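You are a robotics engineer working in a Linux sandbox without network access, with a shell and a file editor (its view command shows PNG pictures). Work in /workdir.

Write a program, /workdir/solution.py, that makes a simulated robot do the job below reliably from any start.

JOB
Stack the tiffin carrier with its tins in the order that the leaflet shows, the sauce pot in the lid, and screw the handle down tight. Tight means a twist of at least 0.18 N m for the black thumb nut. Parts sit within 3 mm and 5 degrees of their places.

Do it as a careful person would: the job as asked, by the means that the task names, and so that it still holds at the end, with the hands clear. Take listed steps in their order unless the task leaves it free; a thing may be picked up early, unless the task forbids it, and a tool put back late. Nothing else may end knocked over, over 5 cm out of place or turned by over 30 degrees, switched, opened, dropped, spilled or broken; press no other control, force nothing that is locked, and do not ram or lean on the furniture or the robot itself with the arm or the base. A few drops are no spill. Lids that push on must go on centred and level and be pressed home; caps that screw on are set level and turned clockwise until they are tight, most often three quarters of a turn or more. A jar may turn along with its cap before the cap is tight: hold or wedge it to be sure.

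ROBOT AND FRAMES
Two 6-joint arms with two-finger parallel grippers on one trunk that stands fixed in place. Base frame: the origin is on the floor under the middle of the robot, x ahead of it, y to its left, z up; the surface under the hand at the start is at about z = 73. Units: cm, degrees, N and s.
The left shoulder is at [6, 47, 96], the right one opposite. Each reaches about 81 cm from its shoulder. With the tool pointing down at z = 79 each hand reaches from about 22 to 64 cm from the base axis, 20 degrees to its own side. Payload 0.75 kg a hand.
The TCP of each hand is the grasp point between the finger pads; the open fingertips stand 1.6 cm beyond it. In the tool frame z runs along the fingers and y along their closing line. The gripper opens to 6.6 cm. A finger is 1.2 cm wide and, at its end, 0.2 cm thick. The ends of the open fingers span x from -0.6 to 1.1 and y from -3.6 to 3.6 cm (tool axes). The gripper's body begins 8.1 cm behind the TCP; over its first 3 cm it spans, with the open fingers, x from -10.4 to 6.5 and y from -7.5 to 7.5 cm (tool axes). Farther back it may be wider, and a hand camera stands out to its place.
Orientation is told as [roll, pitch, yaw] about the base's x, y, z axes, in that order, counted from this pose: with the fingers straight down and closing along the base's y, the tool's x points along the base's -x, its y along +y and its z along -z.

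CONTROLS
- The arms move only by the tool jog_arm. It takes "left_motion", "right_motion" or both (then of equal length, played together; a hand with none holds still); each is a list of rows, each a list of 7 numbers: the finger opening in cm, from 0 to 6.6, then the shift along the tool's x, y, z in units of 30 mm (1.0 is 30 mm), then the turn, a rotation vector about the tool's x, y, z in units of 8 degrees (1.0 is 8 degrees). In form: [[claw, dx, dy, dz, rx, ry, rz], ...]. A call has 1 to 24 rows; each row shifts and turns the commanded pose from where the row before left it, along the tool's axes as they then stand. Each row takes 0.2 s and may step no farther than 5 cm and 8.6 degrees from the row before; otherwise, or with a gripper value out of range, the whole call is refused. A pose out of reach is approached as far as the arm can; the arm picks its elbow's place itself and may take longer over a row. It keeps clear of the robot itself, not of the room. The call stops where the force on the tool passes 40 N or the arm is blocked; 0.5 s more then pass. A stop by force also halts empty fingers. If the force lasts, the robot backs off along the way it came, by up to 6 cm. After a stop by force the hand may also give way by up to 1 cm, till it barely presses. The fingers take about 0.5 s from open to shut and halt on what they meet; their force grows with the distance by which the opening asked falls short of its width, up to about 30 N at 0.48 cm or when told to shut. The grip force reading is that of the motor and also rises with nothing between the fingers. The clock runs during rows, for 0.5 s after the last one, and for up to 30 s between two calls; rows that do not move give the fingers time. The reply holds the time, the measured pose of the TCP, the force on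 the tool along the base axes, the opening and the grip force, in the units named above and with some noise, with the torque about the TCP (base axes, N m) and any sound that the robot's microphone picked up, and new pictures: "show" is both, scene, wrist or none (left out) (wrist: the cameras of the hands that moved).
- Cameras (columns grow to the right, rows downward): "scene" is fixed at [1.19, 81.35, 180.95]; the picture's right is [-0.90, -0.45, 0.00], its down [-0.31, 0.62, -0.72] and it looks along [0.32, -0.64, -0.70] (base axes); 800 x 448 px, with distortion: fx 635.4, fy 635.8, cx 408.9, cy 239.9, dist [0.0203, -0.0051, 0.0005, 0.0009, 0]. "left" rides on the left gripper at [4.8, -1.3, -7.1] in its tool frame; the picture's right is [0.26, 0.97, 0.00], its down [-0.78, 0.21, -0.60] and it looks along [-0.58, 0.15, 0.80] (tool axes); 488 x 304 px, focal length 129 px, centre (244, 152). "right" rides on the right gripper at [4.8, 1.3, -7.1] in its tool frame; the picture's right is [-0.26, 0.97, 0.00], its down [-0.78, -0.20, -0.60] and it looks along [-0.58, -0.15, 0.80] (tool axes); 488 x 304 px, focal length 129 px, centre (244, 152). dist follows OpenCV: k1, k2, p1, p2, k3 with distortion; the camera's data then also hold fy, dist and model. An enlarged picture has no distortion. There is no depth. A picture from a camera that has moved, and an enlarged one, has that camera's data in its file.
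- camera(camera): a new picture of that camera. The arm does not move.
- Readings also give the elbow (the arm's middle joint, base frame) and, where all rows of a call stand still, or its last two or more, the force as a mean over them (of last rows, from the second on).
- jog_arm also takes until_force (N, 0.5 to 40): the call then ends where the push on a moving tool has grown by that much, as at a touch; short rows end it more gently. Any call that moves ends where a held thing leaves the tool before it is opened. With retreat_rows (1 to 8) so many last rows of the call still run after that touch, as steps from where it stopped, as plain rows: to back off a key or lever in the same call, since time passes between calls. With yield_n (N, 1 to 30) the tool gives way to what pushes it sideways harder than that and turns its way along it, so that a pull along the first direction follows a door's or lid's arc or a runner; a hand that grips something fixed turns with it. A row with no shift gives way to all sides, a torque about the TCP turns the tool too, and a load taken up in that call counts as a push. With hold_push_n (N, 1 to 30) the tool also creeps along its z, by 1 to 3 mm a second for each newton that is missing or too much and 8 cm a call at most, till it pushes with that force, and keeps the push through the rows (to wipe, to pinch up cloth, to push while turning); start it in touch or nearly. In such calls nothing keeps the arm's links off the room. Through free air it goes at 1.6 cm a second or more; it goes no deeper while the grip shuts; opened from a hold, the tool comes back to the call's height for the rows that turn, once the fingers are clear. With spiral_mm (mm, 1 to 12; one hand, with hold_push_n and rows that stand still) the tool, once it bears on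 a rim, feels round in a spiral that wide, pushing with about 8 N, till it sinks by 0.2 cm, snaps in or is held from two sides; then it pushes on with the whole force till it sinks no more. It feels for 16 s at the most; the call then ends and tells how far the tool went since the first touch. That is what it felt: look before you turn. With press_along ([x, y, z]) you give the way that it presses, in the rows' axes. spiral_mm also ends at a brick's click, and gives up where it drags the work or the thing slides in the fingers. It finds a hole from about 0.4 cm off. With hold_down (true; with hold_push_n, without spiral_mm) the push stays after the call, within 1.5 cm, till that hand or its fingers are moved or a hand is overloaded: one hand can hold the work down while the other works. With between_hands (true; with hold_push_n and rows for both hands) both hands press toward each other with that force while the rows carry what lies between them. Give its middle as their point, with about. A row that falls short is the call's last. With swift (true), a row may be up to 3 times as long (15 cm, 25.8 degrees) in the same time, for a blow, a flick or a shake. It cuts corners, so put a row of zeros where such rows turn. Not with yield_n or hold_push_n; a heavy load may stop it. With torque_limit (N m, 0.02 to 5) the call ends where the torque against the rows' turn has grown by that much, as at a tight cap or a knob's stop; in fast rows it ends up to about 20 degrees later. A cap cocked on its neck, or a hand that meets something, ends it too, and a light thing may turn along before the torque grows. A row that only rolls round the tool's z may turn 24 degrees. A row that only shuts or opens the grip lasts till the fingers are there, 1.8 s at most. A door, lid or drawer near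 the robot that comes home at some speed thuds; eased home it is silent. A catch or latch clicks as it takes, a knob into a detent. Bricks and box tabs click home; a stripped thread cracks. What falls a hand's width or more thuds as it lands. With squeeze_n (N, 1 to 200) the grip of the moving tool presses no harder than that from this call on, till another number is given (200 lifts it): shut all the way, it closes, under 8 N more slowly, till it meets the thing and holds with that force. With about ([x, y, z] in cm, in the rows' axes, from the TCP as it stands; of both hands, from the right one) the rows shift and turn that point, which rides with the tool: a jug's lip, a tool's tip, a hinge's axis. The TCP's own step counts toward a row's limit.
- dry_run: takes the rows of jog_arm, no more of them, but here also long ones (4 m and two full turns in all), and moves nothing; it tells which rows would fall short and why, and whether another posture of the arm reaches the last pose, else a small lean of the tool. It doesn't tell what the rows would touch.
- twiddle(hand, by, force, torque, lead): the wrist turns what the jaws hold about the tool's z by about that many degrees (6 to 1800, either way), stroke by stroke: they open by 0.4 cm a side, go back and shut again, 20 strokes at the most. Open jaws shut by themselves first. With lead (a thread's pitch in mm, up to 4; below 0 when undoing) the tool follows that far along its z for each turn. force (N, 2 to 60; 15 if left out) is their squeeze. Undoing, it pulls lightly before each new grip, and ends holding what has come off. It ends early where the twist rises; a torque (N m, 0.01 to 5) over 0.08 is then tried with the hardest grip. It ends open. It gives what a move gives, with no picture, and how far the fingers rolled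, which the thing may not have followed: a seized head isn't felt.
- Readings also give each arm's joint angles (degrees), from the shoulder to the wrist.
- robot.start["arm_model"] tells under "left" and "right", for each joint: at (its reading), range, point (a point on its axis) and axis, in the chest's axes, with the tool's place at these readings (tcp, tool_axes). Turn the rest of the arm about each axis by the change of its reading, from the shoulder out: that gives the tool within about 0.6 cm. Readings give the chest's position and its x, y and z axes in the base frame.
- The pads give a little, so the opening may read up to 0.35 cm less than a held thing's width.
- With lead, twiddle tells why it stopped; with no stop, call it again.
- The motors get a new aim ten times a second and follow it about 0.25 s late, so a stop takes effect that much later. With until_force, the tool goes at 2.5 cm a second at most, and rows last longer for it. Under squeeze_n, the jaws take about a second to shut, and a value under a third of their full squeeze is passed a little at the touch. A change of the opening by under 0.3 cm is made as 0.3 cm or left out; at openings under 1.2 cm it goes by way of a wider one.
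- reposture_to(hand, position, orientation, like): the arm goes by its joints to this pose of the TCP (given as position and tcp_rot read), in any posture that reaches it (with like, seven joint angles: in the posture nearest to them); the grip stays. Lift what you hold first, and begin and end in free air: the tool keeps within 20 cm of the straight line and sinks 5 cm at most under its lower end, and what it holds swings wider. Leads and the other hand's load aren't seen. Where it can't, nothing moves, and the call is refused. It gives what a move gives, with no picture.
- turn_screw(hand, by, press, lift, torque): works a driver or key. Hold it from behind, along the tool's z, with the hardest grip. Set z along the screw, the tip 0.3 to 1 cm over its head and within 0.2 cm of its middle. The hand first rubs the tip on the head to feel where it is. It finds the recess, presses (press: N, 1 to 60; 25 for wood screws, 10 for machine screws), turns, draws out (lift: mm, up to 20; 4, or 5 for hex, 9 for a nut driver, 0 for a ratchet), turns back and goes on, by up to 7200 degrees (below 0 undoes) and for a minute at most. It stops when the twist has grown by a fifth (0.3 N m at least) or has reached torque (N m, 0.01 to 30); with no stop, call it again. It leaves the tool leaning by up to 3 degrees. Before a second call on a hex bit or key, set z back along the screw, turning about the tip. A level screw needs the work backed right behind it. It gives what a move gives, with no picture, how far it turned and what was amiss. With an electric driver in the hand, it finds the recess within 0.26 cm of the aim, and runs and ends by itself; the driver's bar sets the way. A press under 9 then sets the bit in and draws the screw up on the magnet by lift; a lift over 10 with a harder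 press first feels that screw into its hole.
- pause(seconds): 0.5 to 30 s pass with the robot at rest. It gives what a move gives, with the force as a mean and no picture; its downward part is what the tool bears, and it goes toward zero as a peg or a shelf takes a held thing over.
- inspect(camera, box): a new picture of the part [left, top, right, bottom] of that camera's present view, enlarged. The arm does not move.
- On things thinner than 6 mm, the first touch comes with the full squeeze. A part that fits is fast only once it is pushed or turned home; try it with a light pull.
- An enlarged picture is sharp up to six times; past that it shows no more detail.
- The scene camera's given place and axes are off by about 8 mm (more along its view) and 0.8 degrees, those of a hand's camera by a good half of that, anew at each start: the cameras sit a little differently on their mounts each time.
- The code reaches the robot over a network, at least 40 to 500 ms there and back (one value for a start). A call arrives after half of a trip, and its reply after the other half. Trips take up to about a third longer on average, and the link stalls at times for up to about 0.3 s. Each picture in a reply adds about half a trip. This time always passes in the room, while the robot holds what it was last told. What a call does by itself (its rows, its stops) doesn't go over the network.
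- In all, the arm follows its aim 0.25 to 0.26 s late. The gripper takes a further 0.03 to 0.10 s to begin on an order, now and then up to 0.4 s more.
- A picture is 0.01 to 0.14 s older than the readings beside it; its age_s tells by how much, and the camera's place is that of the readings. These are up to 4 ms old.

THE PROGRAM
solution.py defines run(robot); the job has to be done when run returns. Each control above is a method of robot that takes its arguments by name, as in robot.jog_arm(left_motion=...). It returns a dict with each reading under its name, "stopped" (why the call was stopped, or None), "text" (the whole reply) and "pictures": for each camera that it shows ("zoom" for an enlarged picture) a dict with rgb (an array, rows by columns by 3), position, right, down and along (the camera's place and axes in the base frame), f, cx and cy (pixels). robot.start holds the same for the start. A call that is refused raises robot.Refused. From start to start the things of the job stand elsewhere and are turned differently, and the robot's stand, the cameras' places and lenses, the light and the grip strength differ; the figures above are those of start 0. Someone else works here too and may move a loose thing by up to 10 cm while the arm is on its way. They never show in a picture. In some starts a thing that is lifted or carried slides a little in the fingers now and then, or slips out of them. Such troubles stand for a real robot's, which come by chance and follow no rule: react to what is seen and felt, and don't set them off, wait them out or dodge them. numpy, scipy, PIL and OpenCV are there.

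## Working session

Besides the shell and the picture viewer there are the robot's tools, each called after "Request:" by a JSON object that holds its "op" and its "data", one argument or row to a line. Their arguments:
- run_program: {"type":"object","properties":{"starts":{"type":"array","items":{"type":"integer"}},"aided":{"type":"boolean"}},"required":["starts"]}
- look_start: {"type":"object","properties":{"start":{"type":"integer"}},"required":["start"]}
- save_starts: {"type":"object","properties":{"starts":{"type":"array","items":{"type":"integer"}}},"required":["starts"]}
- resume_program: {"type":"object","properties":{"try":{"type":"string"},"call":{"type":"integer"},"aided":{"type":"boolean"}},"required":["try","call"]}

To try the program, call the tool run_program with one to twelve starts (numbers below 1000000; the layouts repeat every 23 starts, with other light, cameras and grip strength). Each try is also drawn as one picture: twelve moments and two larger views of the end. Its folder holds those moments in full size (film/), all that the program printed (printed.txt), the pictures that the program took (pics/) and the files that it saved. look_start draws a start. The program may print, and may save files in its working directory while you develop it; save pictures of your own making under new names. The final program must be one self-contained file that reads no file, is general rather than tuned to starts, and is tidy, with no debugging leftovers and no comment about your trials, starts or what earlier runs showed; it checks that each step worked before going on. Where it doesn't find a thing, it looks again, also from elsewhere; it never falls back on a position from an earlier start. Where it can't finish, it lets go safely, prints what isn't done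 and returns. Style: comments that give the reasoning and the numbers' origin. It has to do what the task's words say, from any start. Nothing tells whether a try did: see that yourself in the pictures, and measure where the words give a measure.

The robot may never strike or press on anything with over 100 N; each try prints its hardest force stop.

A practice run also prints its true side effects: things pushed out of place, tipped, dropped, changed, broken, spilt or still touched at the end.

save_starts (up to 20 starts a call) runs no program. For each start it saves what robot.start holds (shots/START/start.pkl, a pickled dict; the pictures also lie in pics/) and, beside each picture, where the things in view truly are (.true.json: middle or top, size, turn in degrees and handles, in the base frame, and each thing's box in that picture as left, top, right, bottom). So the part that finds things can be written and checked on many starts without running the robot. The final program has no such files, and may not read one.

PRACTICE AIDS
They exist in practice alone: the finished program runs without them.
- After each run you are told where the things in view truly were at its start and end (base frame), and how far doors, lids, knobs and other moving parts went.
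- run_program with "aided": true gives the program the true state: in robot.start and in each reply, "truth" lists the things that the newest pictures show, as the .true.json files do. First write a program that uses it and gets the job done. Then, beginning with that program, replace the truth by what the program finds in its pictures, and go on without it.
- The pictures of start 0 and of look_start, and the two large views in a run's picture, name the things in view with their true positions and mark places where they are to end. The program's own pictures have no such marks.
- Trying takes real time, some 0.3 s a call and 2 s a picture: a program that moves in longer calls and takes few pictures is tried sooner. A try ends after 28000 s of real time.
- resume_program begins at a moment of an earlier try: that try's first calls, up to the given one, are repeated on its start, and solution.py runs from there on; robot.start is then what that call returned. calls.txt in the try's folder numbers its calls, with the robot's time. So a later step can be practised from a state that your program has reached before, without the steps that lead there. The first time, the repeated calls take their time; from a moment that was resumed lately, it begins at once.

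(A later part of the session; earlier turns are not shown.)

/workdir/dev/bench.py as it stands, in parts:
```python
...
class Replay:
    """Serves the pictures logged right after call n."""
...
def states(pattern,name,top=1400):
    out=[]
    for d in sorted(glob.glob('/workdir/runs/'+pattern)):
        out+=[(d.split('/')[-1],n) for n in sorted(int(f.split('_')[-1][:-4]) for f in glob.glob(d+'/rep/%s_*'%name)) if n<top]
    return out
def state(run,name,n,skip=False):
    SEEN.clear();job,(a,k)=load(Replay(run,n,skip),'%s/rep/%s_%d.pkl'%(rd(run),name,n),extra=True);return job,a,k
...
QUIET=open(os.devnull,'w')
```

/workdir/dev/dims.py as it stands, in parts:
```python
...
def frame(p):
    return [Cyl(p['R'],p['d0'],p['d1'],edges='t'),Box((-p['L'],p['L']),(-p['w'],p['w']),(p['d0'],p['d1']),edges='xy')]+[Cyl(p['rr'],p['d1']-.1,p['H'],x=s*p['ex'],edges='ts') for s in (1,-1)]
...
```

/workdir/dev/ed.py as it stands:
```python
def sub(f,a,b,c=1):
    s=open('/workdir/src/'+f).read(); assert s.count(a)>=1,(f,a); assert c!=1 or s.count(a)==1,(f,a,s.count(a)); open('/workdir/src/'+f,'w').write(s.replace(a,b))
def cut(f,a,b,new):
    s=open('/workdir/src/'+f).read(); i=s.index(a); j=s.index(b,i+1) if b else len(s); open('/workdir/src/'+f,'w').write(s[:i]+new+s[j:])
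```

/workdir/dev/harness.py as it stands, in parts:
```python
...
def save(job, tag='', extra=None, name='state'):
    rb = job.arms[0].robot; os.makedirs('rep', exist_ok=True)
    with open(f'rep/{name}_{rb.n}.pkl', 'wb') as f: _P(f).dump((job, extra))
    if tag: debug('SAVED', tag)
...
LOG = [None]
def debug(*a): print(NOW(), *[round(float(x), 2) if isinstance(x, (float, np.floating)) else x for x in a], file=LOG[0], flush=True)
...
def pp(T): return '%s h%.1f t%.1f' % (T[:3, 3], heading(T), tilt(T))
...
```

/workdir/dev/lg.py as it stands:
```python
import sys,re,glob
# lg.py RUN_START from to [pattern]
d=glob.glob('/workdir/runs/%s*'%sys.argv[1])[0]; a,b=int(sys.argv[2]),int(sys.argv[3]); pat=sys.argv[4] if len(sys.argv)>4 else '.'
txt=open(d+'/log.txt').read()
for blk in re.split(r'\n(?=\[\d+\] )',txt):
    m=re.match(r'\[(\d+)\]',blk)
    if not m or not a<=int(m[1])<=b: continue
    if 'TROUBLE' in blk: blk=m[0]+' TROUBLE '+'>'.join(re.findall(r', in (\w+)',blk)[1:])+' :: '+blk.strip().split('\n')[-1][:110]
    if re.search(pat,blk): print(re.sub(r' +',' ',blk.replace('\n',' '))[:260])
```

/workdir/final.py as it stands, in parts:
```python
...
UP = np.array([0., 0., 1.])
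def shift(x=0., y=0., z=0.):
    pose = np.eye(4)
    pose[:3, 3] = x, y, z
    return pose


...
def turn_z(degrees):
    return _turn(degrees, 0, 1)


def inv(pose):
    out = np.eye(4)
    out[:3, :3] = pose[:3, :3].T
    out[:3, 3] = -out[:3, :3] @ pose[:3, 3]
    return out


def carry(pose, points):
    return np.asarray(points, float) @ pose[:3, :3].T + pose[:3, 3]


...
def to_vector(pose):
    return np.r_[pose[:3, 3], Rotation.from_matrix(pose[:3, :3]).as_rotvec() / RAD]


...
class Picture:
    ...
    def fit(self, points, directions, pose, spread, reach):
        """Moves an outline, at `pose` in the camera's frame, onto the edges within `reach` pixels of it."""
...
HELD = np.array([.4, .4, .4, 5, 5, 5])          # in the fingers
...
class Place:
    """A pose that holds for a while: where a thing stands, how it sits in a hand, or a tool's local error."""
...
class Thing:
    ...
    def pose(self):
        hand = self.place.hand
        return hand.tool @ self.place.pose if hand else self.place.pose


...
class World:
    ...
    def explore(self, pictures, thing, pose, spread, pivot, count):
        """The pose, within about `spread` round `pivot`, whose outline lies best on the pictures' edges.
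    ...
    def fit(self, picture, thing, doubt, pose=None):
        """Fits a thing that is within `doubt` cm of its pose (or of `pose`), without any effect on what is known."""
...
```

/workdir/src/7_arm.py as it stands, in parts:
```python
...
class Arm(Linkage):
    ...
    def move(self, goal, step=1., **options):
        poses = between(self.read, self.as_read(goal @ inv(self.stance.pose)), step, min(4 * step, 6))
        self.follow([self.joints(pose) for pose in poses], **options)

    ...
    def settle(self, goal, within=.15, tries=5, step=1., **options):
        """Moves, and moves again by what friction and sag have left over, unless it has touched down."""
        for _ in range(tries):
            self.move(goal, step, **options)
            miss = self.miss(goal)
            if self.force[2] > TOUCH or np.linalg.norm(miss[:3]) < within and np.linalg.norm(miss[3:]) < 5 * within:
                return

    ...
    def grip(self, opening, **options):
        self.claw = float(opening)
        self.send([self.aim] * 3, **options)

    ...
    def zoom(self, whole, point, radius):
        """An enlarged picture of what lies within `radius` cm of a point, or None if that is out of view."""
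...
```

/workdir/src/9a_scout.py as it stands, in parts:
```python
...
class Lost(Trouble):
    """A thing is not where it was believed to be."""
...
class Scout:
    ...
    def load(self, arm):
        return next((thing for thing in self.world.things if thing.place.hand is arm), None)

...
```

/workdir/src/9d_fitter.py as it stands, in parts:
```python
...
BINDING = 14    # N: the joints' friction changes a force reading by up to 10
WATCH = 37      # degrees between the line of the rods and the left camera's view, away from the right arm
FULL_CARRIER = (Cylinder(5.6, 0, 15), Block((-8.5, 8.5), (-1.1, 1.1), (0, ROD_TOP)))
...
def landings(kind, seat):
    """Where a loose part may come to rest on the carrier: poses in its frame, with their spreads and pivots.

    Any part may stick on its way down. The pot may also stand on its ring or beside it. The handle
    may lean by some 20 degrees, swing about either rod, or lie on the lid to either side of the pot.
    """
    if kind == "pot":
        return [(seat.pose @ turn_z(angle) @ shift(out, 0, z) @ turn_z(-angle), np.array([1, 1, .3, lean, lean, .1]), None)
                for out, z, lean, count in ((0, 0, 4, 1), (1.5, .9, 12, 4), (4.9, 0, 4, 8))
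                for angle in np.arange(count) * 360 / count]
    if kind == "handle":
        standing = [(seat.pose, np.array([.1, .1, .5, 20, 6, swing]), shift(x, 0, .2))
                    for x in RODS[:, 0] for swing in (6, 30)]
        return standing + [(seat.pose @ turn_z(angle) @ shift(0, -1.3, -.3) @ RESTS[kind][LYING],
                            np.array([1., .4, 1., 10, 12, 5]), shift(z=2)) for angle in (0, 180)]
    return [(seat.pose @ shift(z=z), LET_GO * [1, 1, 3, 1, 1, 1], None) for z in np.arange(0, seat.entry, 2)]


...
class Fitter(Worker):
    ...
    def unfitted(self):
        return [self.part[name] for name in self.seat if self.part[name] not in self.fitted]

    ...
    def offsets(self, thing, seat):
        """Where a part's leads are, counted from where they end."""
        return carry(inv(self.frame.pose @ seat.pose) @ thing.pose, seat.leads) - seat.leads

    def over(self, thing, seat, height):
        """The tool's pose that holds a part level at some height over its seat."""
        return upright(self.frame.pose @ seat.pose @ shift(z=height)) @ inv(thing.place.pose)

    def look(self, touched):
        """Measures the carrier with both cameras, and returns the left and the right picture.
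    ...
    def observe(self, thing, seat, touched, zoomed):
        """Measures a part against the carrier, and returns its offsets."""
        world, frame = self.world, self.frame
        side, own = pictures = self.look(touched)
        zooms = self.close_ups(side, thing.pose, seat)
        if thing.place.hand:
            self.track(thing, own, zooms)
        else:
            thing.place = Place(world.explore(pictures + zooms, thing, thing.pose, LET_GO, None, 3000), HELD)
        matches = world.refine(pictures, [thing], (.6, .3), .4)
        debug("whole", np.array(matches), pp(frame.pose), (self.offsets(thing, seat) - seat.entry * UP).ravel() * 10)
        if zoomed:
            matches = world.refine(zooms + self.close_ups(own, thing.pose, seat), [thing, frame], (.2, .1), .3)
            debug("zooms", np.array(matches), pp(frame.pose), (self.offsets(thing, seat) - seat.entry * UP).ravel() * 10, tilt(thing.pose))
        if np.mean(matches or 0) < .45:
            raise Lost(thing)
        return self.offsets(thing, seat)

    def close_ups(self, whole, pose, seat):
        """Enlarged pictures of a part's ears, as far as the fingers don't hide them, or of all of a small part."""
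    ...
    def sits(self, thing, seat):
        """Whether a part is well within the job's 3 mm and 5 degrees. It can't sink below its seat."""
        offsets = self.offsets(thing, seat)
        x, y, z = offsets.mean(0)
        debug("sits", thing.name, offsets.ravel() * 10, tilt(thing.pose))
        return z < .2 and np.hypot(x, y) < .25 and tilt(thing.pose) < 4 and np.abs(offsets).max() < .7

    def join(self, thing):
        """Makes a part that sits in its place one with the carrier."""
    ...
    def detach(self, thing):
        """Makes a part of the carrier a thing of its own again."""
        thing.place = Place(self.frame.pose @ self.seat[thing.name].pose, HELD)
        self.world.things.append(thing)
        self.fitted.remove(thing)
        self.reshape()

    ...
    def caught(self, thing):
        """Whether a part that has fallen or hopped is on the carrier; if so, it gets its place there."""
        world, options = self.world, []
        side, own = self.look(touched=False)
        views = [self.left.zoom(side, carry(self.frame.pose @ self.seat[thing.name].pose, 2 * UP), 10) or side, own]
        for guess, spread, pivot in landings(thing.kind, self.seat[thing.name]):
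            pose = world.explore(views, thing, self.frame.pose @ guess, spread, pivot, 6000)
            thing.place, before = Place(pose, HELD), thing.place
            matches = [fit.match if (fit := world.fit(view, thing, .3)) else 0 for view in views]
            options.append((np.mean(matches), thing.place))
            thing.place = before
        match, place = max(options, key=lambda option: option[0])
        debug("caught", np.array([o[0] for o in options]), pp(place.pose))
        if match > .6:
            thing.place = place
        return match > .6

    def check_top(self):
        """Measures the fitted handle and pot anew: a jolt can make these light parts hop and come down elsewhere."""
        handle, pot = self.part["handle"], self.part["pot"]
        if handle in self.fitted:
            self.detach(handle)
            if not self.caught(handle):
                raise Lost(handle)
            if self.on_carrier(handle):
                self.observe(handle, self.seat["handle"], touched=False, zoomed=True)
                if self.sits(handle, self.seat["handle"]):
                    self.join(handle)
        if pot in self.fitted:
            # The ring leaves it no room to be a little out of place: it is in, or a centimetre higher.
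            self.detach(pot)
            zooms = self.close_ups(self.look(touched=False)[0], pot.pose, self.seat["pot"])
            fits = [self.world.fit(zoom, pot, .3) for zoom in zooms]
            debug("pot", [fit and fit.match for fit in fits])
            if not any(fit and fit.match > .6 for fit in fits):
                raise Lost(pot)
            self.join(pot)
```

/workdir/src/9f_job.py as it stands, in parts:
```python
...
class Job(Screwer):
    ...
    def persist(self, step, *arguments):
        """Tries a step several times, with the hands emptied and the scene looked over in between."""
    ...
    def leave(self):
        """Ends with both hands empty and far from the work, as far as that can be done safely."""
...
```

```bash
cd /workdir; cat > dev/t42.py <<'EOF'
exec(open('/workdir/dev/bench.py').read())
LOG[0]=QUIET
import sys
for run,n in states(sys.argv[1],'observe'):
    job,a,k=state(run,'observe',n)
    th=a[0]
    if th.place.hand or th.kind not in('handle','pot','lid'): continue
    at=n-3 if th.kind=='handle' and glob.glob('%s/rep/%04d_zoom.png'%(rd(run),n)) else n
    rp=Replay(run,at)
    for arm in job.arms: arm.robot=rp
    job.watch=job.hover=lambda:None
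    pot=job.part['pot'];seat=job.seat['pot']
    if pot in job.fitted: job.detach(pot)
    else: pot.place=Place(job.frame.pose@seat.pose,HELD)
    try:
        zs=job.close_ups(job.look(False)[0],pot.pose,seat)
        fits=[job.world.fit(z,pot,.3) for z in zs]
        print(run,n,th.kind,[(round(z.f),f and round(f.match,2),f and len(f.points)) for z,f in zip(zs,fits)],flush=True)
    except Trouble as e: print(run,n,th.kind,e)
EOF
(OMP_NUM_THREADS=1 python dev/t42.py '051_start12[0-5]' > /tmp/a.txt 2>&1 & OMP_NUM_THREADS=1 python dev/t42.py '051_start1[23][6-9]' > /tmp/b.txt 2>&1; OMP_NUM_THREADS=1 python dev/t42.py '051_start13[01]' >> /tmp/b.txt 2>&1; wait); cat /tmp/a.txt /tmp/b.txt | sed 's/np.float64//g' | awk '{printf "%s | ", $0; if (NR%2==0) print ""}'
```

```text
051_start120 429 lid [(775, 0.25, 114)] | 051_start120 514 pot [(775, 0.94, 125)] | 
051_start120 563 handle [(776, 0.98, 98)] | 051_start120 587 handle [(390, 1.0, 51)] | 
051_start120 614 handle [(390, 0.98, 49)] | 051_start120 777 handle [(386, 0.94, 54)] | 
051_start121 531 lid [(776, 0.22, 101)] | 051_start121 596 pot [(775, 0.93, 123)] | 
051_start121 647 handle [(775, 0.9, 106)] | 051_start121 671 handle [(404, 0.98, 48)] | 
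051_start121 706 handle [(404, 0.96, 52)] | 051_start121 859 handle [(400, 0.91, 53)] | 
051_start122 517 lid [(775, 0.38, 113)] | 051_start122 578 pot [(775, 0.93, 125)] | 
051_start122 624 handle [(775, 1.0, 99)] | 051_start122 650 handle [(396, 0.96, 48)] | 
051_start122 680 handle [(399, 0.43, 49)] | 051_start122 686 handle [(775, 0.51, 99)] | 
Traceback (most recent call last): |   File "/workdir/dev/t42.py", line 16, in <module> | 
  File "<string>", line 1903, in look |   File "<string>", line 1078, in picture | 
  File "<string>", line 10, in camera | StopIteration | 
051_start126 389 lid [(775, 0.31, 177)] | 051_start126 464 pot [(775, 0.94, 130)] | 
051_start126 508 handle [(775, 0.99, 97)] | 051_start126 532 handle [(389, 0.98, 49)] | 
051_start126 564 handle [(390, 1.0, 49)] | 051_start126 738 handle [(386, 0.88, 59)] | 
051_start127 462 lid [(776, 0.25, 103)] | 051_start127 531 pot [(775, 0.85, 122)] | 
051_start127 619 handle [(775, 0.89, 87)] | 051_start127 643 handle [(407, 0.86, 43)] | 
051_start127 683 handle [(406, 0.87, 46)] | 051_start127 851 handle [(405, 0.95, 40)] | 
051_start128 402 lid [(775, 0.19, 108)] | 051_start128 474 pot [(776, 0.92, 123)] | 
051_start128 525 handle [(775, 0.97, 94)] | 051_start128 549 handle [(399, 0.96, 45)] | 
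051_start128 587 handle [(399, 0.93, 46)] | 051_start128 760 handle [(391, 0.95, 58)] | 
051_start129 400 lid [(775, 0.19, 104)] | 051_start129 470 pot [(775, 0.7, 166)] | 
051_start129 510 handle [(775, 0.98, 93)] | 051_start129 534 handle [(409, 0.96, 49)] | 
051_start129 573 handle [(408, 0.94, 50)] | 051_start129 736 handle [(406, 0.9, 50)] | 
051_start130 577 lid [(775, 0.24, 107)] | 051_start130 654 pot [(775, 0.94, 119)] | 
051_start130 703 handle [(776, 0.98, 90)] | 051_start130 728 handle [(415, 0.92, 51)] | 
051_start130 763 handle [(416, 0.92, 53)] | 051_start130 917 handle [(414, 0.86, 57)] | 
051_start131 464 lid [(775, 0.18, 114)] | 051_start131 532 pot [(775, 0.94, 121)] | 
051_start131 655 handle [(775, 0.98, 97)] | 051_start131 725 handle [(391, 1.0, 47)] | 
051_start131 754 handle [(391, 0.98, 49)] | 051_start131 912 handle [(389, 0.88, 48)] | 
```

```bash
cd /workdir; cat > /tmp/e.py <<'EOF'
exec(open('/workdir/dev/ed.py').read())
sub('9d_fitter.py', "fit.match > .6 for fit in fits", "fit.match > .65 for fit in fits")
sub('9d_fitter.py', """        return [(seat.pose @ turn_z(angle) @ shift(out, 0, z) @ turn_z(-angle), np.array([1, 1, .3, lean, lean, .1]), None)
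                for out, z, lean, count in ((0, 0, 4, 1), (1.5, .9, 12, 4), (4.9, 0, 4, 8))
                for angle in np.arange(count) * 360 / count]
""", """        return [(seat.pose @ turn_z(a) @ shift(out, 0, z) @ turn_z(-a), np.array([1, 1, .3, lean, lean, .1]), None)
                for out, z, lean, step in ((0, 0, 4, 360), (1.5, .9, 12, 90), (4.9, 0, 4, 45))
                for a in range(0, 360, step)]
""")
EOF
python /tmp/e.py; cat > dev/t43.py <<'EOF'
exec(open('/workdir/dev/bench.py').read())
import time
def go(run,n,at):
    job,a,k=state(run,'observe',n); rp=Replay(run,at)
    for arm in job.arms: arm.robot=rp
    job.watch=job.hover=lambda:None
    h=job.part['pot']
    if h in job.fitted: job.detach(h)
    else: h.place=Place(job.frame.pose@job.seat['pot'].pose,HELD)
    t=time.time(); r=job.caught(h); print(run,at,r,to_vector(inv(job.frame.pose@job.seat['pot'].pose)@h.pose),round(time.time()-t,1))
go('051_start122',680,677)
go('051_start122',680,680)
go('051_start122',741,741)
go('051_start122',650,647)
go('051_start122',776,776)
go('051_start122',517,517)
go('051_start120',429,429)
go('051_start120',563,563)
EOF
OMP_NUM_THREADS=1 python dev/t43.py | grep -v look; cat dev/r7.py; grep -n "SAVED" runs/051_start12[26]/log.txt; ls runs/051_start126/rep | grep observe | tr '\n' ' '
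```

```text
[] caught [0.57 0.91 0.72 0.88 0.9  0.41 0.38 0.55 0.37 0.26 0.65 0.49 0.34] [ 43.32 -15.08  90.74] h50.7 t1.4
051_start122 677 True [ 0.5  -1.26  1.24  0.46  1.31 -0.  ] 2.7
[] caught [0.57 0.93 0.56 0.79 0.91 0.41 0.48 0.23 0.21 0.3  0.52 0.43 0.31] [ 43.38 -15.08  90.71] h50.7 t0.1
051_start122 680 True [ 0.54 -1.31  1.21 -0.1  -0.01  0.02] 3.0
def run(robot):
    t=robot.start['time']
    path='/workdir/runs/043_start113/rep/observe_566.pkl' if t<890 else '/workdir/runs/043_start104/rep/observe_696.pkl'
    job = load(robot, path); h=job.part['handle']
    job.join(h)
    try: job.handle_stayed()
    except Lost as e: job.missing.append(e.thing); job.find_missing()
    try:
        for _ in range(6):
            if job.part['nut 1'] not in job.fitted: job.persist(job.fit_next); save(job,'installed '+job.fitted[-1].name)
    except Trouble as e: print('GIVE UP',e)
    job.finished=True; job.leave()
runs/051_start122/log.txt:57:[117] SAVED installed green tin
runs/051_start122/log.txt:167:[301] SAVED installed red tin
runs/051_start122/log.txt:229:[379] SAVED installed white tin
runs/051_start122/log.txt:267:[447] SAVED installed yellow tin
runs/051_start122/log.txt:302:[521] SAVED installed lid
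runs/051_start122/log.txt:337:[582] SAVED installed pot
runs/051_start122/log.txt:363:[630] SAVED installed handle
runs/051_start122/log.txt:398:[686] SAVED installed pot
runs/051_start122/log.txt:469:[782] SAVED installed handle
runs/051_start122/log.txt:536:[954] SAVED installed nut 1
runs/051_start122/log.txt:611:[1158] SAVED installed nut 2
runs/051_start126/log.txt:57:[120] SAVED installed green tin
runs/051_start126/log.txt:95:[194] SAVED installed red tin
runs/051_start126/log.txt:124:[247] SAVED installed white tin
runs/051_start126/log.txt:162:[321] SAVED installed yellow tin
runs/051_start126/log.txt:197:[395] SAVED installed lid
runs/051_start126/log.txt:232:[468] SAVED installed pot
runs/051_start126/log.txt:258:[514] SAVED installed handle
runs/051_start126/log.txt:325:[678] SAVED installed nut 1
runs/051_start126/log.txt:402:[871] SAVED installed nut 2
observe_107.pkl observe_115.pkl observe_159.pkl observe_164.pkl observe_172.pkl observe_182.pkl observe_189.pkl observe_209.pkl observe_214.pkl observe_227.pkl observe_235.pkl observe_242.pkl observe_284.pkl observe_289.pkl observe_301.pkl observe_308.pkl observe_316.pkl observe_360.pkl observe_365.pkl observe_379.pkl observe_389.pkl observe_438.pkl observe_443.pkl observe_457.pkl observe_464.pkl observe_482.pkl observe_487.pkl observe_499.pkl observe_508.pkl observe_532.pkl observe_539.pkl observe_544.pkl observe_555.pkl observe_564.pkl observe_714.pkl observe_718.pkl observe_729.pkl observe_738.pkl observe_76.pkl observe_82.pkl observe_95.pkl Traceback (most recent call last):
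  File "/workdir/dev/t43.py", line 13, in <module>
    go('051_start122',741,741)
    ~~^^^^^^^^^^^^^^^^^^^^^^^^
  File "/workdir/dev/t43.py", line 4, in go
    job,a,k=state(run,'observe',n); rp=Replay(run,at)
            ~~~~~^^^^^^^^^^^^^^^^^
  File "<string>", line 23, in state
  File "<string>", line 31, in load
FileNotFoundError: [Errno 2] No such file or directory: '/workdir/runs/051_start122/rep/observe_741.pkl'
```

```bash
cd /workdir; sed -i "/go('051_start122',680/d;/,741,741/d" dev/t43.py; OMP_NUM_THREADS=1 python dev/t43.py | grep -v look; python dev/lg.py 051_start126 436 468 | cut -c1-120 | grep -v "look\|whole"; python dev/lg.py 051_start129 430 475 | cut -c1-120 | grep -v "look\|whole";ls runs/051_start129/rep | grep observe_4 | tr '\n' ' '; for r in 122:680 126:443 129:450; do grep -m1 "^ *${r#*:}\b" runs/051_start${r%:*}/calls.txt | cut -c1-100; done
```

```text
[] caught [0.85 0.62 0.7  0.55 0.62 0.49 0.44 0.37 0.35 0.57 0.52 0.75 0.74] [ 42.14 -14.62  89.53] h50.4 t0.3
051_start122 647 True [-0.01 -0.13  0.04  0.04  0.32 -0.01] 2.8
[] caught [0.91 0.44 0.6  0.57 0.7  0.51 0.45 0.53 0.35 0.43 0.51 0.58 0.89] [ 41.97 -14.73  89.55] h50.7 t1.3
051_start122 776 True [-0.12  0.    0.05 -1.16  0.68 -0.  ] 3.0
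[] caught [0.46 0.52 0.52 0.51 0.5  0.43 0.51 0.56 0.37 0.75 0.38 0.71 0.42] [ 41.92 -14.41  88.72] h121.0 t2.5
051_start122 517 True [ 0.29  0.24 -0.78 -2.47 -0.3  -0.03] 3.7
[] caught [0.7  0.52 0.48 0.47 0.5  0.35 0.28 0.22 0.54 0.26 0.38 0.38 0.37] [ 44.17 -13.13  88.69] h120.4 t2.5
051_start120 429 True [ 0.04  0.43 -0.81 -1.37  2.12 -0.07] 3.9
[] caught [0.87 0.63 0.49 0.58 0.57 0.46 0.89 0.9  0.4  0.49 0.47 0.38 0.74] [ 44.62 -13.18  89.57] h-68.4 t3.3
051_start120 563 True [ 0.04  0.01  0.07 -3.04 -1.16 -0.06] 3.2
[437] confirm frame 0.81 moved 0.28 [ 42.17 -14.89 73.8 ] h122.9 t0.1
[441] track pot 0.94 [1.14 1.28 1.24] [0.05 0.01 0.28 1.18 1.79 4.32]
[441] hold 3.87 0.87 38.58
[446] track pot 0.96 [1.36 1.36 1.38] [-0.01 -0.01 0.01 -0.12 -0.22 -0.23]
[447] zooms [0.83 0.71] [ 42.28 -14.8 73.8 ] h122.8 t0.0 [-0.47 1.12 6.36] 0.3
[455] trimmed [0.01 0.45 6.53]
[456] plunged [-0.83 0.61 -2.97]
[460] track pot 0.94 [1.35 1.37 1.38] [-0.03 -0.02 0.05 -0.19 -1.27 -1.08]
[461] zooms [0.91 0.85] [ 42.22 -14.84 73.78] h123.0 t0.1 [ -0.43 1.07 -10.77] 1.06
[462] seated None [ 0.09 -0.13 0.57] [ 5.5 6.1 -0.6]
[468] zooms [0.94 0.99] [ 42.23 -14.91 73.79] h123.0 t0.0 [ -1.01 -0.08 -10.63] 0.86
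[468] sits pot [-1.01 -0.08 0.37] 0.86
[468] SAVED installed pot
[430] confirm pot 0.92 moved 0.05 [31.3 1.22 73.81] h-30.4 t0.0
[435] confirm pot 0.91 moved 0.11 [31.29 1.28 73.81] h-26.9 t0.1
[437] confirm pot 0.91 moved 0.1 [31.29 1.28 73.81] h-27.2 t0.1
[439] at pot [ 0.01 -0.07 0.01 -0.25 0.02 0.13] [-2.7 -5.3 2. ]
[440] shut 4.23 4.4 [-0.04 -0.08 0.18 -0.25 -0.21 0.23]
[443] track pot 0.92 [0.9 0.88] [ 0.1 0.02 -0.09 0.01 -0.78 -0.1 ]
[447] confirm frame 0.69 moved 0.35 [ 43.55 -13.96 73.8 ] h121.7 t0.1
[451] track pot 0.96 [1.25 1.28 1.25] [ 0.04 0.01 -0.05 -0.37 0.68 -1.99]
[451] hold 3.13 0.09 34.35
[455] track pot 0.95 [1.33 1.27 1.3 ] [-0.02 0.01 0.04 0.07 0.2 0.03]
[456] zooms [0.68 0.69] [ 43.71 -13.7 73.8 ] h121.4 t0.1 [-0.26 -0.92 4.77] 0.53
[461] trimmed [ 0.41 -0.06 5.35]
[462] plunged [ 0.19 -0.04 -3.44]
[466] track pot 0.83 [1.18 1.17 1.24] [-0.03 -0. 0.02 1.74 -0.59 -1.88]
[467] zooms [0.79 0.75] [ 43.6 -13.65 73.82] h121.5 t0.4 [ 0.49 0.51 -8.98] 0.81
[468] seated None [ 0.42 -0.41 0.07] [ 8. 6.7 -0.2]
[474] zooms [0.94 0.96] [ 43.68 -13.81 73.8 ] h121.5 t0.1 [ -0.89 0.21 -10.63] 0.97
[474] sits pot [-0.89 0.21 0.37] 0.97
[474] SAVED installed pot
observe_400.pkl observe_448.pkl observe_452.pkl observe_463.pkl observe_470.pkl observe_488.pkl observe_493.pkl 680 1025.3 s inspect
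443 705.1 s jog_arm
450 636.9 s camera
```

```bash
cd /workdir; cat > /tmp/e.py <<'EOF'
exec(open('/workdir/dev/ed.py').read())
sub('9d_fitter.py', """        if np.mean(matches or 0) < .45:
            raise Lost(thing)
""", """        if np.mean(matches or 0) < .45 or self.sunk(thing, seat):
            raise Lost(thing)
""")
sub('9d_fitter.py', '''    def over(self, thing, seat, height):''', '''    def sunk(self, thing, seat):
        """No part can be below its seat: such a fit has taken something else for it, as the ring for the pot."""
        return self.offsets(thing, seat)[:, 2].mean() < -.4

    def over(self, thing, seat, height):''')
sub('9d_fitter.py', """well within the job's 3 mm and 5 degrees. It can't sink below its seat.""", """well within the job's 3 mm and 5 degrees.""")
cut('9d_fitter.py', "        world, options = self.world, []\n        side, own = self.look", "    def check_top(", '''        world, seat, options = self.world, self.seat[thing.name], []
        side, own = self.look(touched=False)
        views = [self.left.zoom(side, carry(self.frame.pose @ seat.pose, 2 * UP), 10) or side, own]
        for guess, spread, pivot in landings(thing.kind, seat):
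            pose = world.explore(views, thing, self.frame.pose @ guess, spread, pivot, 6000)
            thing.place, before = Place(pose, HELD), thing.place
            matches = [fit.match if (fit := world.fit(view, thing, .3)) else 0 for view in views]
            options.append((0 if self.sunk(thing, seat) else np.mean(matches), thing.place))
            thing.place = before
        match, place = max(options, key=lambda option: option[0])
        debug("caught", np.array([o[0] for o in options]), pp(place.pose))
        if match > STILL_THERE:
            thing.place = place
        return match > STILL_THERE

''')
sub('9d_fitter.py', "fit.match > .65 for fit in fits", "fit.match > STILL_THERE for fit in fits")
sub('9d_fitter.py', "WATCH = 37 ", "STILL_THERE = .65       # on the crowded carrier a true fit matches .75 of an outline or more, a false one up to .55\nWATCH = 37 ")
EOF
python /tmp/e.py; python dev/clean.py; OMP_NUM_THREADS=1 python dev/t43.py | grep -v look
cat > dev/r8.py <<'EOF'
def rest(job, until):
    try:
        for _ in range(10):
            if job.part[until] not in job.fitted or job.unfitted()[0].name in ('pot', 'handle'):
                job.persist(job.fit_next); save(job,'installed '+job.fitted[-1].name)
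    except Trouble as e: print('GIVE UP',e)
    job.finished=True; job.leave()
def run(robot):
    t=robot.start['time']; print(t)
    if t>1000:
        job = load(robot, '/workdir/runs/051_start122/rep/observe_680.pkl'); job.join(job.part['handle'])
        job.persist(job.check_top)
        return rest(job, 'nut 1')
    rim = t>690
    job = load(robot, '/workdir/runs/051_start126/rep/observe_443.pkl' if rim else '/workdir/runs/051_start129/rep/observe_452.pkl')
    pot, seat, arm = job.part['pot'], job.seat['pot'], job.right
    off = inv(seat.pose)[:3,:3] @ ([1.0, 1.2, 0] if rim else [1.5, -4.75, 0])
    s2 = seat._replace(pose=seat.pose @ shift(*off))
    arm.settle(job.over(pot, s2, 2.), .2); arm.settle(job.over(pot, s2, 1.15 if rim else 0), .1, 3, .3)
    pot.place = Place(job.frame.pose @ seat.pose, HELD); arm.grip(6.2); arm.move(shift(z=4) @ arm.tool, .5)
    job.look(False); job.join(pot)
    if rim:
        # skip the check before the handle, so that the handle has to come off again
        check, job.check_top = job.check_top, lambda: None
        _s = save
        globals()['save'] = lambda *a, **k: None
        job.persist(job.fit_next); del job.check_top
        globals()['save'] = _s
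        debug('HANDLE ON')
    rest(job, 'nut 1' if rim else 'handle')
EOF
bash dev/mk.sh util.py r8.py
```

```text
unused arg lines eye 276
undefined []
2388 lines
[] caught [0.85 0.62 0.7  0.55 0.62 0.49 0.44 0.37 0.35 0.   0.52 0.75 0.74] [ 42.14 -14.62  89.53] h50.4 t0.3
051_start122 647 True [-0.01 -0.13  0.04  0.04  0.32 -0.01] 3.0
[] caught [0.91 0.44 0.6  0.57 0.7  0.51 0.45 0.   0.35 0.43 0.51 0.58 0.89] [ 41.97 -14.73  89.55] h50.7 t1.3
051_start122 776 True [-0.12  0.    0.05 -1.16  0.68 -0.  ] 3.0
[] caught [0.46 0.52 0.52 0.51 0.5  0.43 0.51 0.56 0.37 0.   0.   0.   0.42] [ 41.77 -14.42  89.16] h120.9 t2.0
051_start122 517 False [0.03 0.   0.   0.02 0.02 0.3 ] 3.7
[] caught [0.   0.52 0.48 0.47 0.5  0.35 0.28 0.22 0.54 0.26 0.38 0.38 0.37] [ 44.12 -13.17  89.37] h120.5 t2.7
051_start120 429 False [-0.03  0.06 -0.   -0.01 -0.01  0.68] 3.9
[] caught [0.87 0.63 0.49 0.58 0.57 0.46 0.89 0.9  0.4  0.49 0.47 0.38 0.74] [ 44.62 -13.18  89.57] h-68.4 t3.3
051_start120 563 True [ 0.04  0.01  0.07 -3.04 -1.16 -0.06] 3.2
```

Request:
{"op": "resume_program", "data": {
  "try": "051_start122",
  "call": 680
}}

```text
start 122: the program ran to its end; ended at 1628 s after 422 calls; force stops 0; side effects: none; picture: runs/052_start122/film.png
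truly, at the start (base frame, cm): green enamel tin middle [28.7, -32.9, 75.6], turned -157.0 degrees; red enamel tin middle [42.5, 9.8, 75.6], turned 146.0 degrees; white enamel tin middle [48.5, -31.8, 75.6], turned -90.0 degrees; yellow enamel tin middle [25.8, -12.8, 75.6], turned 85.0 degrees; carrier lid middle [40.5, 33.5, 74.5], turned -5.0 degrees; orange sauce pot middle [33.5, 23.4, 75.1], turned -95.0 degrees; carrier handle middle [48.2, -51.9, 76.4], turned 166.0 degrees; black thumb nut middle [35.7, -52.3, 74.8], turned 158.0 degrees; black thumb nut middle [39.9, -45.1, 74.8], turned 35.0 degrees; carrier frame middle [42.5, -11.3, 83.0], turned -90.0 degrees; blue prep board middle [39.5, -11.3, 73.4], turned -90.0 degrees
truly, at the end (base frame, cm): green enamel tin middle [41.2, -14.7, 76.4], turned -52.0 degrees; red enamel tin middle [41.1, -14.7, 80.0], turned -52.0 degrees; white enamel tin middle [41.0, -14.7, 83.6], turned 128.0 degrees; yellow enamel tin middle [41.1, -14.6, 87.2], turned -52.0 degrees; carrier lid middle [41.1, -14.6, 89.9], turned -52.0 degrees; orange sauce pot middle [41.1, -14.5, 90.9], turned -16.0 degrees; carrier handle middle [41.0, -14.5, 92.5], turned 128.0 degrees; black thumb nut middle [36.6, -8.8, 91.2], turned -91.0 degrees; black thumb nut middle [39.9, -45.1, 74.8], turned 35.0 degrees
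1025.3
Trouble: the pot is not where it was
Trouble: the nut 1 is not where it was
```

Request:
{"op": "resume_program", "data": {
  "try": "051_start126",
  "call": 443
}}

```text
start 126: the program ran to its end; ended at 1293 s after 401 calls; force stops 0; side effects: none; picture: runs/053_start126/film.png
truly, at the start (base frame, cm): green enamel tin middle [26.5, -22.8, 75.6], turned -103.0 degrees; red enamel tin middle [49.2, 11.5, 75.6], turned 85.0 degrees; white enamel tin middle [48.5, -31.8, 75.6], turned -90.0 degrees; yellow enamel tin middle [33.0, 9.2, 75.6], turned -90.0 degrees; carrier lid middle [53.3, 31.9, 74.6], turned -108.0 degrees; orange sauce pot middle [35.4, 26.2, 75.1], turned 111.0 degrees; carrier handle middle [52.0, -49.1, 76.4], turned 156.0 degrees; black thumb nut middle [28.0, -49.5, 74.8], turned -81.0 degrees; black thumb nut middle [23.9, -38.8, 74.8], turned -130.0 degrees; carrier frame middle [42.5, -11.3, 83.0], turned -90.0 degrees; blue prep board middle [39.5, -11.3, 73.4], turned -90.0 degrees; tiffin leaflet middle [72.2, -6.2, 86.3], turned -79.0 degrees
truly, at the end (base frame, cm): green enamel tin middle [41.2, -14.6, 76.4], turned 122.0 degrees; red enamel tin middle [41.1, -14.6, 80.0], turned 122.0 degrees; white enamel tin middle [41.1, -14.6, 83.6], turned 122.0 degrees; yellow enamel tin middle [41.2, -14.6, 87.2], turned 122.0 degrees; carrier lid middle [41.2, -14.5, 89.8], turned -58.0 degrees; orange sauce pot middle [41.3, -14.4, 90.8], turned -164.0 degrees; carrier handle middle [41.1, -14.4, 92.4], turned 122.0 degrees; black thumb nut middle [37.3, -8.3, 91.2], turned 18.0 degrees; black thumb nut middle [23.9, -38.8, 74.8], turned -130.0 degrees
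705.1
Trouble: the pot is not where it was
Trouble: the fingers missed the pot
```

Request:
{"op": "resume_program", "data": {
  "try": "051_start129",
  "call": 452
}}

```text
start 129: the program ran to its end; ended at 801 s after 129 calls; force stops 0; side effects: none; picture: runs/054_start129/film.png
truly, at the start (base frame, cm): green enamel tin middle [31.2, -19.1, 75.6], turned 96.0 degrees; red enamel tin middle [53.5, 14.2, 75.6], turned -90.0 degrees; white enamel tin middle [53.5, -26.8, 75.6], turned -90.0 degrees; yellow enamel tin middle [31.9, 10.9, 75.6], turned -115.0 degrees; carrier lid middle [58.4, 37.2, 74.6], turned -105.0 degrees; orange sauce pot middle [36.6, 27.1, 75.1], turned -156.0 degrees; carrier handle middle [57.0, -44.6, 76.4], turned 53.0 degrees; black thumb nut middle [45.9, -47.7, 74.8], turned -155.0 degrees; black thumb nut middle [39.9, -42.1, 74.8], turned 56.0 degrees; carrier frame middle [47.5, -6.3, 83.0], turned -90.0 degrees; blue prep board middle [44.5, -6.3, 73.4], turned -90.0 degrees
truly, at the end (base frame, cm): green enamel tin middle [44.1, -13.6, 76.4], turned -58.0 degrees; red enamel tin middle [44.0, -13.5, 80.0], turned -59.0 degrees; white enamel tin middle [44.0, -13.5, 83.6], turned 122.0 degrees; yellow enamel tin middle [44.0, -13.6, 87.2], turned 122.0 degrees; carrier lid middle [43.9, -13.5, 89.8], turned 122.0 degrees; orange sauce pot middle [43.9, -13.5, 90.7], turned -164.0 degrees; carrier handle middle [43.9, -13.6, 92.4], turned 122.0 degrees; black thumb nut middle [45.9, -47.7, 74.8], turned -155.0 degrees; black thumb nut middle [39.9, -42.1, 74.8], turned 56.0 degrees
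639.2
Trouble: the pot is not where it was
```

```bash
cd /workdir; python dev/lg.py 052_start122 0 2000 'TROUBLE|caught|pot|relocate|SAVED|gauge|stroke|pull' | cut -c1-170 | head -70; echo; python dev/lg.py 053_start126 0 2000 'TROUBLE|caught|pot|relocate|SAVED|HANDLE' | cut -c1-170 | head -50; echo; python dev/lg.py 054_start129 0 2000 'TROUBLE|caught|pot|relocate|SAVED' | cut -c1-170 | head -30
```

```text
[683] caught [0.36 0.38 0.86 0.86 0.42 0.39] [ 43.72 -13.31 89.87] h-42.8 t0.3
[692] pot [0.25510204081632654]
[692] TROUBLE check_top :: <run_path>.Lost: the pot is not where it was
[701] caught [0.61 0.81 0.78 0.8 0.8 0.43 0. 0.36 0.31 0.44 0.51 0.52 0. ] [ 43.37 -15.17 90.81] h50.6 t3.2
[705] sits pot [ 4.98 -13.14 12.06] 2.12
[711] gauge 0.9 [ 42.08 -14.53 73.8 ] h120.9 t0.0 [-0.49 0.27 6.85]
[716] pull [-0.1 -0.6 -3.5]
[717] pull [ 0.7 0.6 -3. ]
[718] pull [ 0.5 1.5 -2.9]
[719] pull [ 0.6 0.1 -2.5]
[720] pull [ 0.1 1.1 -3.4]
[721] pull [-0.1 0.8 -2.3]
[722] pull [-1. -1. -2.9]
[725] TROUBLE fit_next>bed>uncover>take_off>pull_free>g>observe>track :: <run_path>.Lost: the nut 1 is not where it was
[736] caught [0.92 0.91] [37.92 -8.39 90.92] h105.4 t1.0
[740] sits pot [ 4.52 -13.09 11.9 ] 0.61
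[746] gauge 0.94 [ 41.89 -14.57 73.8 ] h121.9 t0.1 [-0.23 -0.4 7.06]
[754] pull [ 0.1 1.2 -3.8]
[755] pull [-0.3 -0.2 -3.6]
[756] pull [ 1.1 0.2 -4. ]
[757] pull [ 1. 0.7 -4. ]
[758] pull [ 0.7 0.9 -3.5]
[759] pull [ 1.6 2. -2.9]
[763] relocate nut 1 right [29.78 -2.4 73.8 ] h45.0 t0.0 0.0 False
[782] relocate handle right [ 36.72 -31.17 73.8 ] h-60.0 t0.0 0.0 False
[797] sits pot [ 14.88 -13.51 12.11] 0.55
[802] at pot [-0.02 -0.01 -0.02 -0.09 0.03 -0.05] [1.4 1.2 0.9]
[808] track pot 0.96 [1.31 1.3 1.34] [ 0.02 0.06 0.15 0.69 -0.39 -2.42]
[812] track pot 0.93 [1.32 1.34 1.33] [-0.01 -0. 0.01 -0.1 0.3 -2.9 ]
[825] track pot 0.97 [1.35 1.4 1.34] [-0.06 -0.05 0.06 -0.76 -0.31 0.53]
[833] sits pot [ 0.4 -0.77 0.26] 0.74
[833] SAVED installed pot
[855] pot [0.9274193548387096]
[887] SAVED installed handle
[905] caught [0.93 0.92 0.92 0.93 0.36 0.41] [ 41.88 -14.47 89.9 ] h121.9 t0.4
[913] pot [0.946236559139785]
[938] caught [0.87 0.74 0.86 0.87 0.35 0.35] [ 41.64 -14.57 90.09] h122.6 t22.4
[946] pot [0.8888888888888888]
[946] SAVED installed pot
[967] SAVED installed handle
[971] caught [0.86 0.89 0.89 0.89 0.38 0.31] [ 41.96 -14.51 89.9 ] h121.8 t0.2
[979] pot [0.9565217391304348]
[984] gauge 0.92 [ 41.98 -14.46 73.8 ] h122.2 t0.0 [-0.38 -0.27 6.94]
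[990] stroke None 149.27 [-0.14, 0.25, 0.03] [-0.9 -1.2 0.4] [6.11]
[997] gauge 0.94 [ 41.95 -14.47 73.8 ] h122.5 t0.0 [0.19 0.07 6.54]
[1007] stroke None 149.62 [-0.14, 0.28, 0.05] [-2.3 -0.1 0.7] [5.28 5.71]
[1014] gauge 0.94 [ 41.81 -14.34 73.8 ] h123.0 t0.0 [-0.14 -0.57 5.58]
[1022] stroke None 149.8 [0.0, 0.24, 0.02] [ 2.5 2.3 -0.3] [4.44 4.88 4.75]
[1029] gauge 0.95 [ 41.76 -14.35 73.8 ] h123.8 t0.0 [ 0.1 -0.46 4.72]
[1037] stroke None 149.62 [0.2, 0.15, 0.0] [-0.7 -0.7 0. ] [3.61 4.05 3.92 3.88]
[1044] gauge 0.93 [ 41.67 -14.32 73.8 ] h125.1 t0.1 [ 0.11 -0.29 4.07]
[1053] stroke None 149.86 [-0.19, 0.35, 0.02] [2.1 2.6 3.6] [2.78 3.21 3.09 3.05 3.24]
[1060] gauge 0.89 [ 41.69 -14.24 73.8 ] h125.3 t0.1 [-0.04 -0.29 3.08]
[1066] stroke None 149.78 [-0.05, 0.28, 0.07] [ 1.7 0.7 -0.5] [2.38 2.25 2.22 2.41 2.24]
[1073] gauge 0.99 [ 41.48 -14.28 73.8 ] h127.6 t0.1 [ 0.3 -0.15 2.39]
[1081] stroke None 149.46 [0.14, 0.1, 0.03] [-2.1 -3.5 -1. ] [1.42 1.39 1.58 1.41 1.55]
[1088] gauge 0.97 [ 41.38 -14.24 73.8 ] h128.8 t0.0 [-0.26 0.06 1.28]
[1098] stroke None 69.53 [-0.14, 0.05, 0.06] [-0.8 -1.3 0.1] [0.78 0.97 0.8 0.94 0.67]
[1100] SAVED installed nut 1 

[497] HANDLE ON
[515] caught [0.91 0.92 0.91 0.91 0.4 0.39] [ 42.2 -14.87 89.92] h-57.3 t0.9
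[524] pot [0.4861111111111111]
[524] TROUBLE fit_next>check_top :: <run_path>.Lost: the pot is not where it was
[529] relocate nut 1 right [30.01 -2.47 73.8 ] h120.0 t0.0 0.0 False
[544] caught [0.89 0.53 0.86 0.9 0.54 0.51 0.38 0.69 0.37 0.46 0. 0.5 0.32] [ 40.72 -14.53 90.56] h52.5 t6.1
[548] sits pot [-6.37 13.75 10.92] 6.1
[553] relocate handle right [ 38.89 -33.27 73.8 ] h-75.0 t0.0 0.0 False
[566] sits pot [-1.09 3.86 13.48] 13.48
[570] at pot [ 0.07 -0.01 0.13 -0.26 -0.01 0.24] [0.7 0.5 3.4]
[573] TROUBLE fit_next>bed>retake>close_on :: <run_path>.Trouble: the fingers missed the pot
[582] sits pot [0.93 0.71 2.09] 6.57
[586] at pot [ 0.01 0.04 -0.04 0.1 0.02 0.05] [0.7 0.5 2.6]
[592] track pot 0.96 [1.2 1.18 1.2 ] [-0.16 -0.07 0.28 -1.49 6.25 -0.52]
[597] track pot 0.93 [1.2 1.18 1.18] [-0.01 -0.01 0.02 -0.18 -0.03 0.01]
[604] track pot 0.96 [1.38 1.43 1.41] [-0.05 -0.01 0.09 -0.02 -1.25 0.36]
[612] sits pot [-0.84 -0.1 0.18] 0.6
[612] SAVED installed pot
[629] pot [0.9384615384615385]
[660] SAVED installed handle
[679] caught [0.92 0.91 0.91 0.92 0.41 0.4 ] [ 42.21 -14.88 89.89] h122.9 t0.4
[687] pot [0.9583333333333334]
[710] caught [0.9 0.9 0.9 0.9 0.36 0.39] [ 42.33 -14.77 89.87] h122.4 t0.8
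[718] pot [0.9393939393939394]
[841] SAVED installed nut 1 

[475] pot [0.1951219512195122]
[475] TROUBLE fit_next>check_top :: <run_path>.Lost: the pot is not where it was
[480] relocate handle right [ 52.88 -34.5 73.8 ] h90.0 t0.0 0.0 False
[494] caught [0.58 0.57 0.58 0.6 0.55 0.37 0.92 0.9 0.31 0.35 0.32 0.57 0.29] [ 46.88 -10.15 89.58] h-8.4 t4.7
[498] sits pot [26.97 41.52 0.83] 4.35
[502] at pot [ 0.03 0.13 -0.06 -0.18 0.34 0.15] [-0.1 0.3 -2.7]
[508] track pot 0.97 [1.29 1.25 1.24] [ 0.01 0.03 -0.02 2.04 -1.66 0.09]
[512] track pot 0.95 [1.25 1.23 1.25] [-0.01 -0.02 0.05 -0.35 -0.31 1.49]
[523] track pot 0.9 [1.33 1.33 1.27] [-0.05 -0.05 0.06 -0.63 -0.74 -0.96]
[531] sits pot [-0.28 -0.01 0.35] 0.87
[531] SAVED installed pot
[549] pot [0.9016393442622951]
[579] SAVED installed handle 
```

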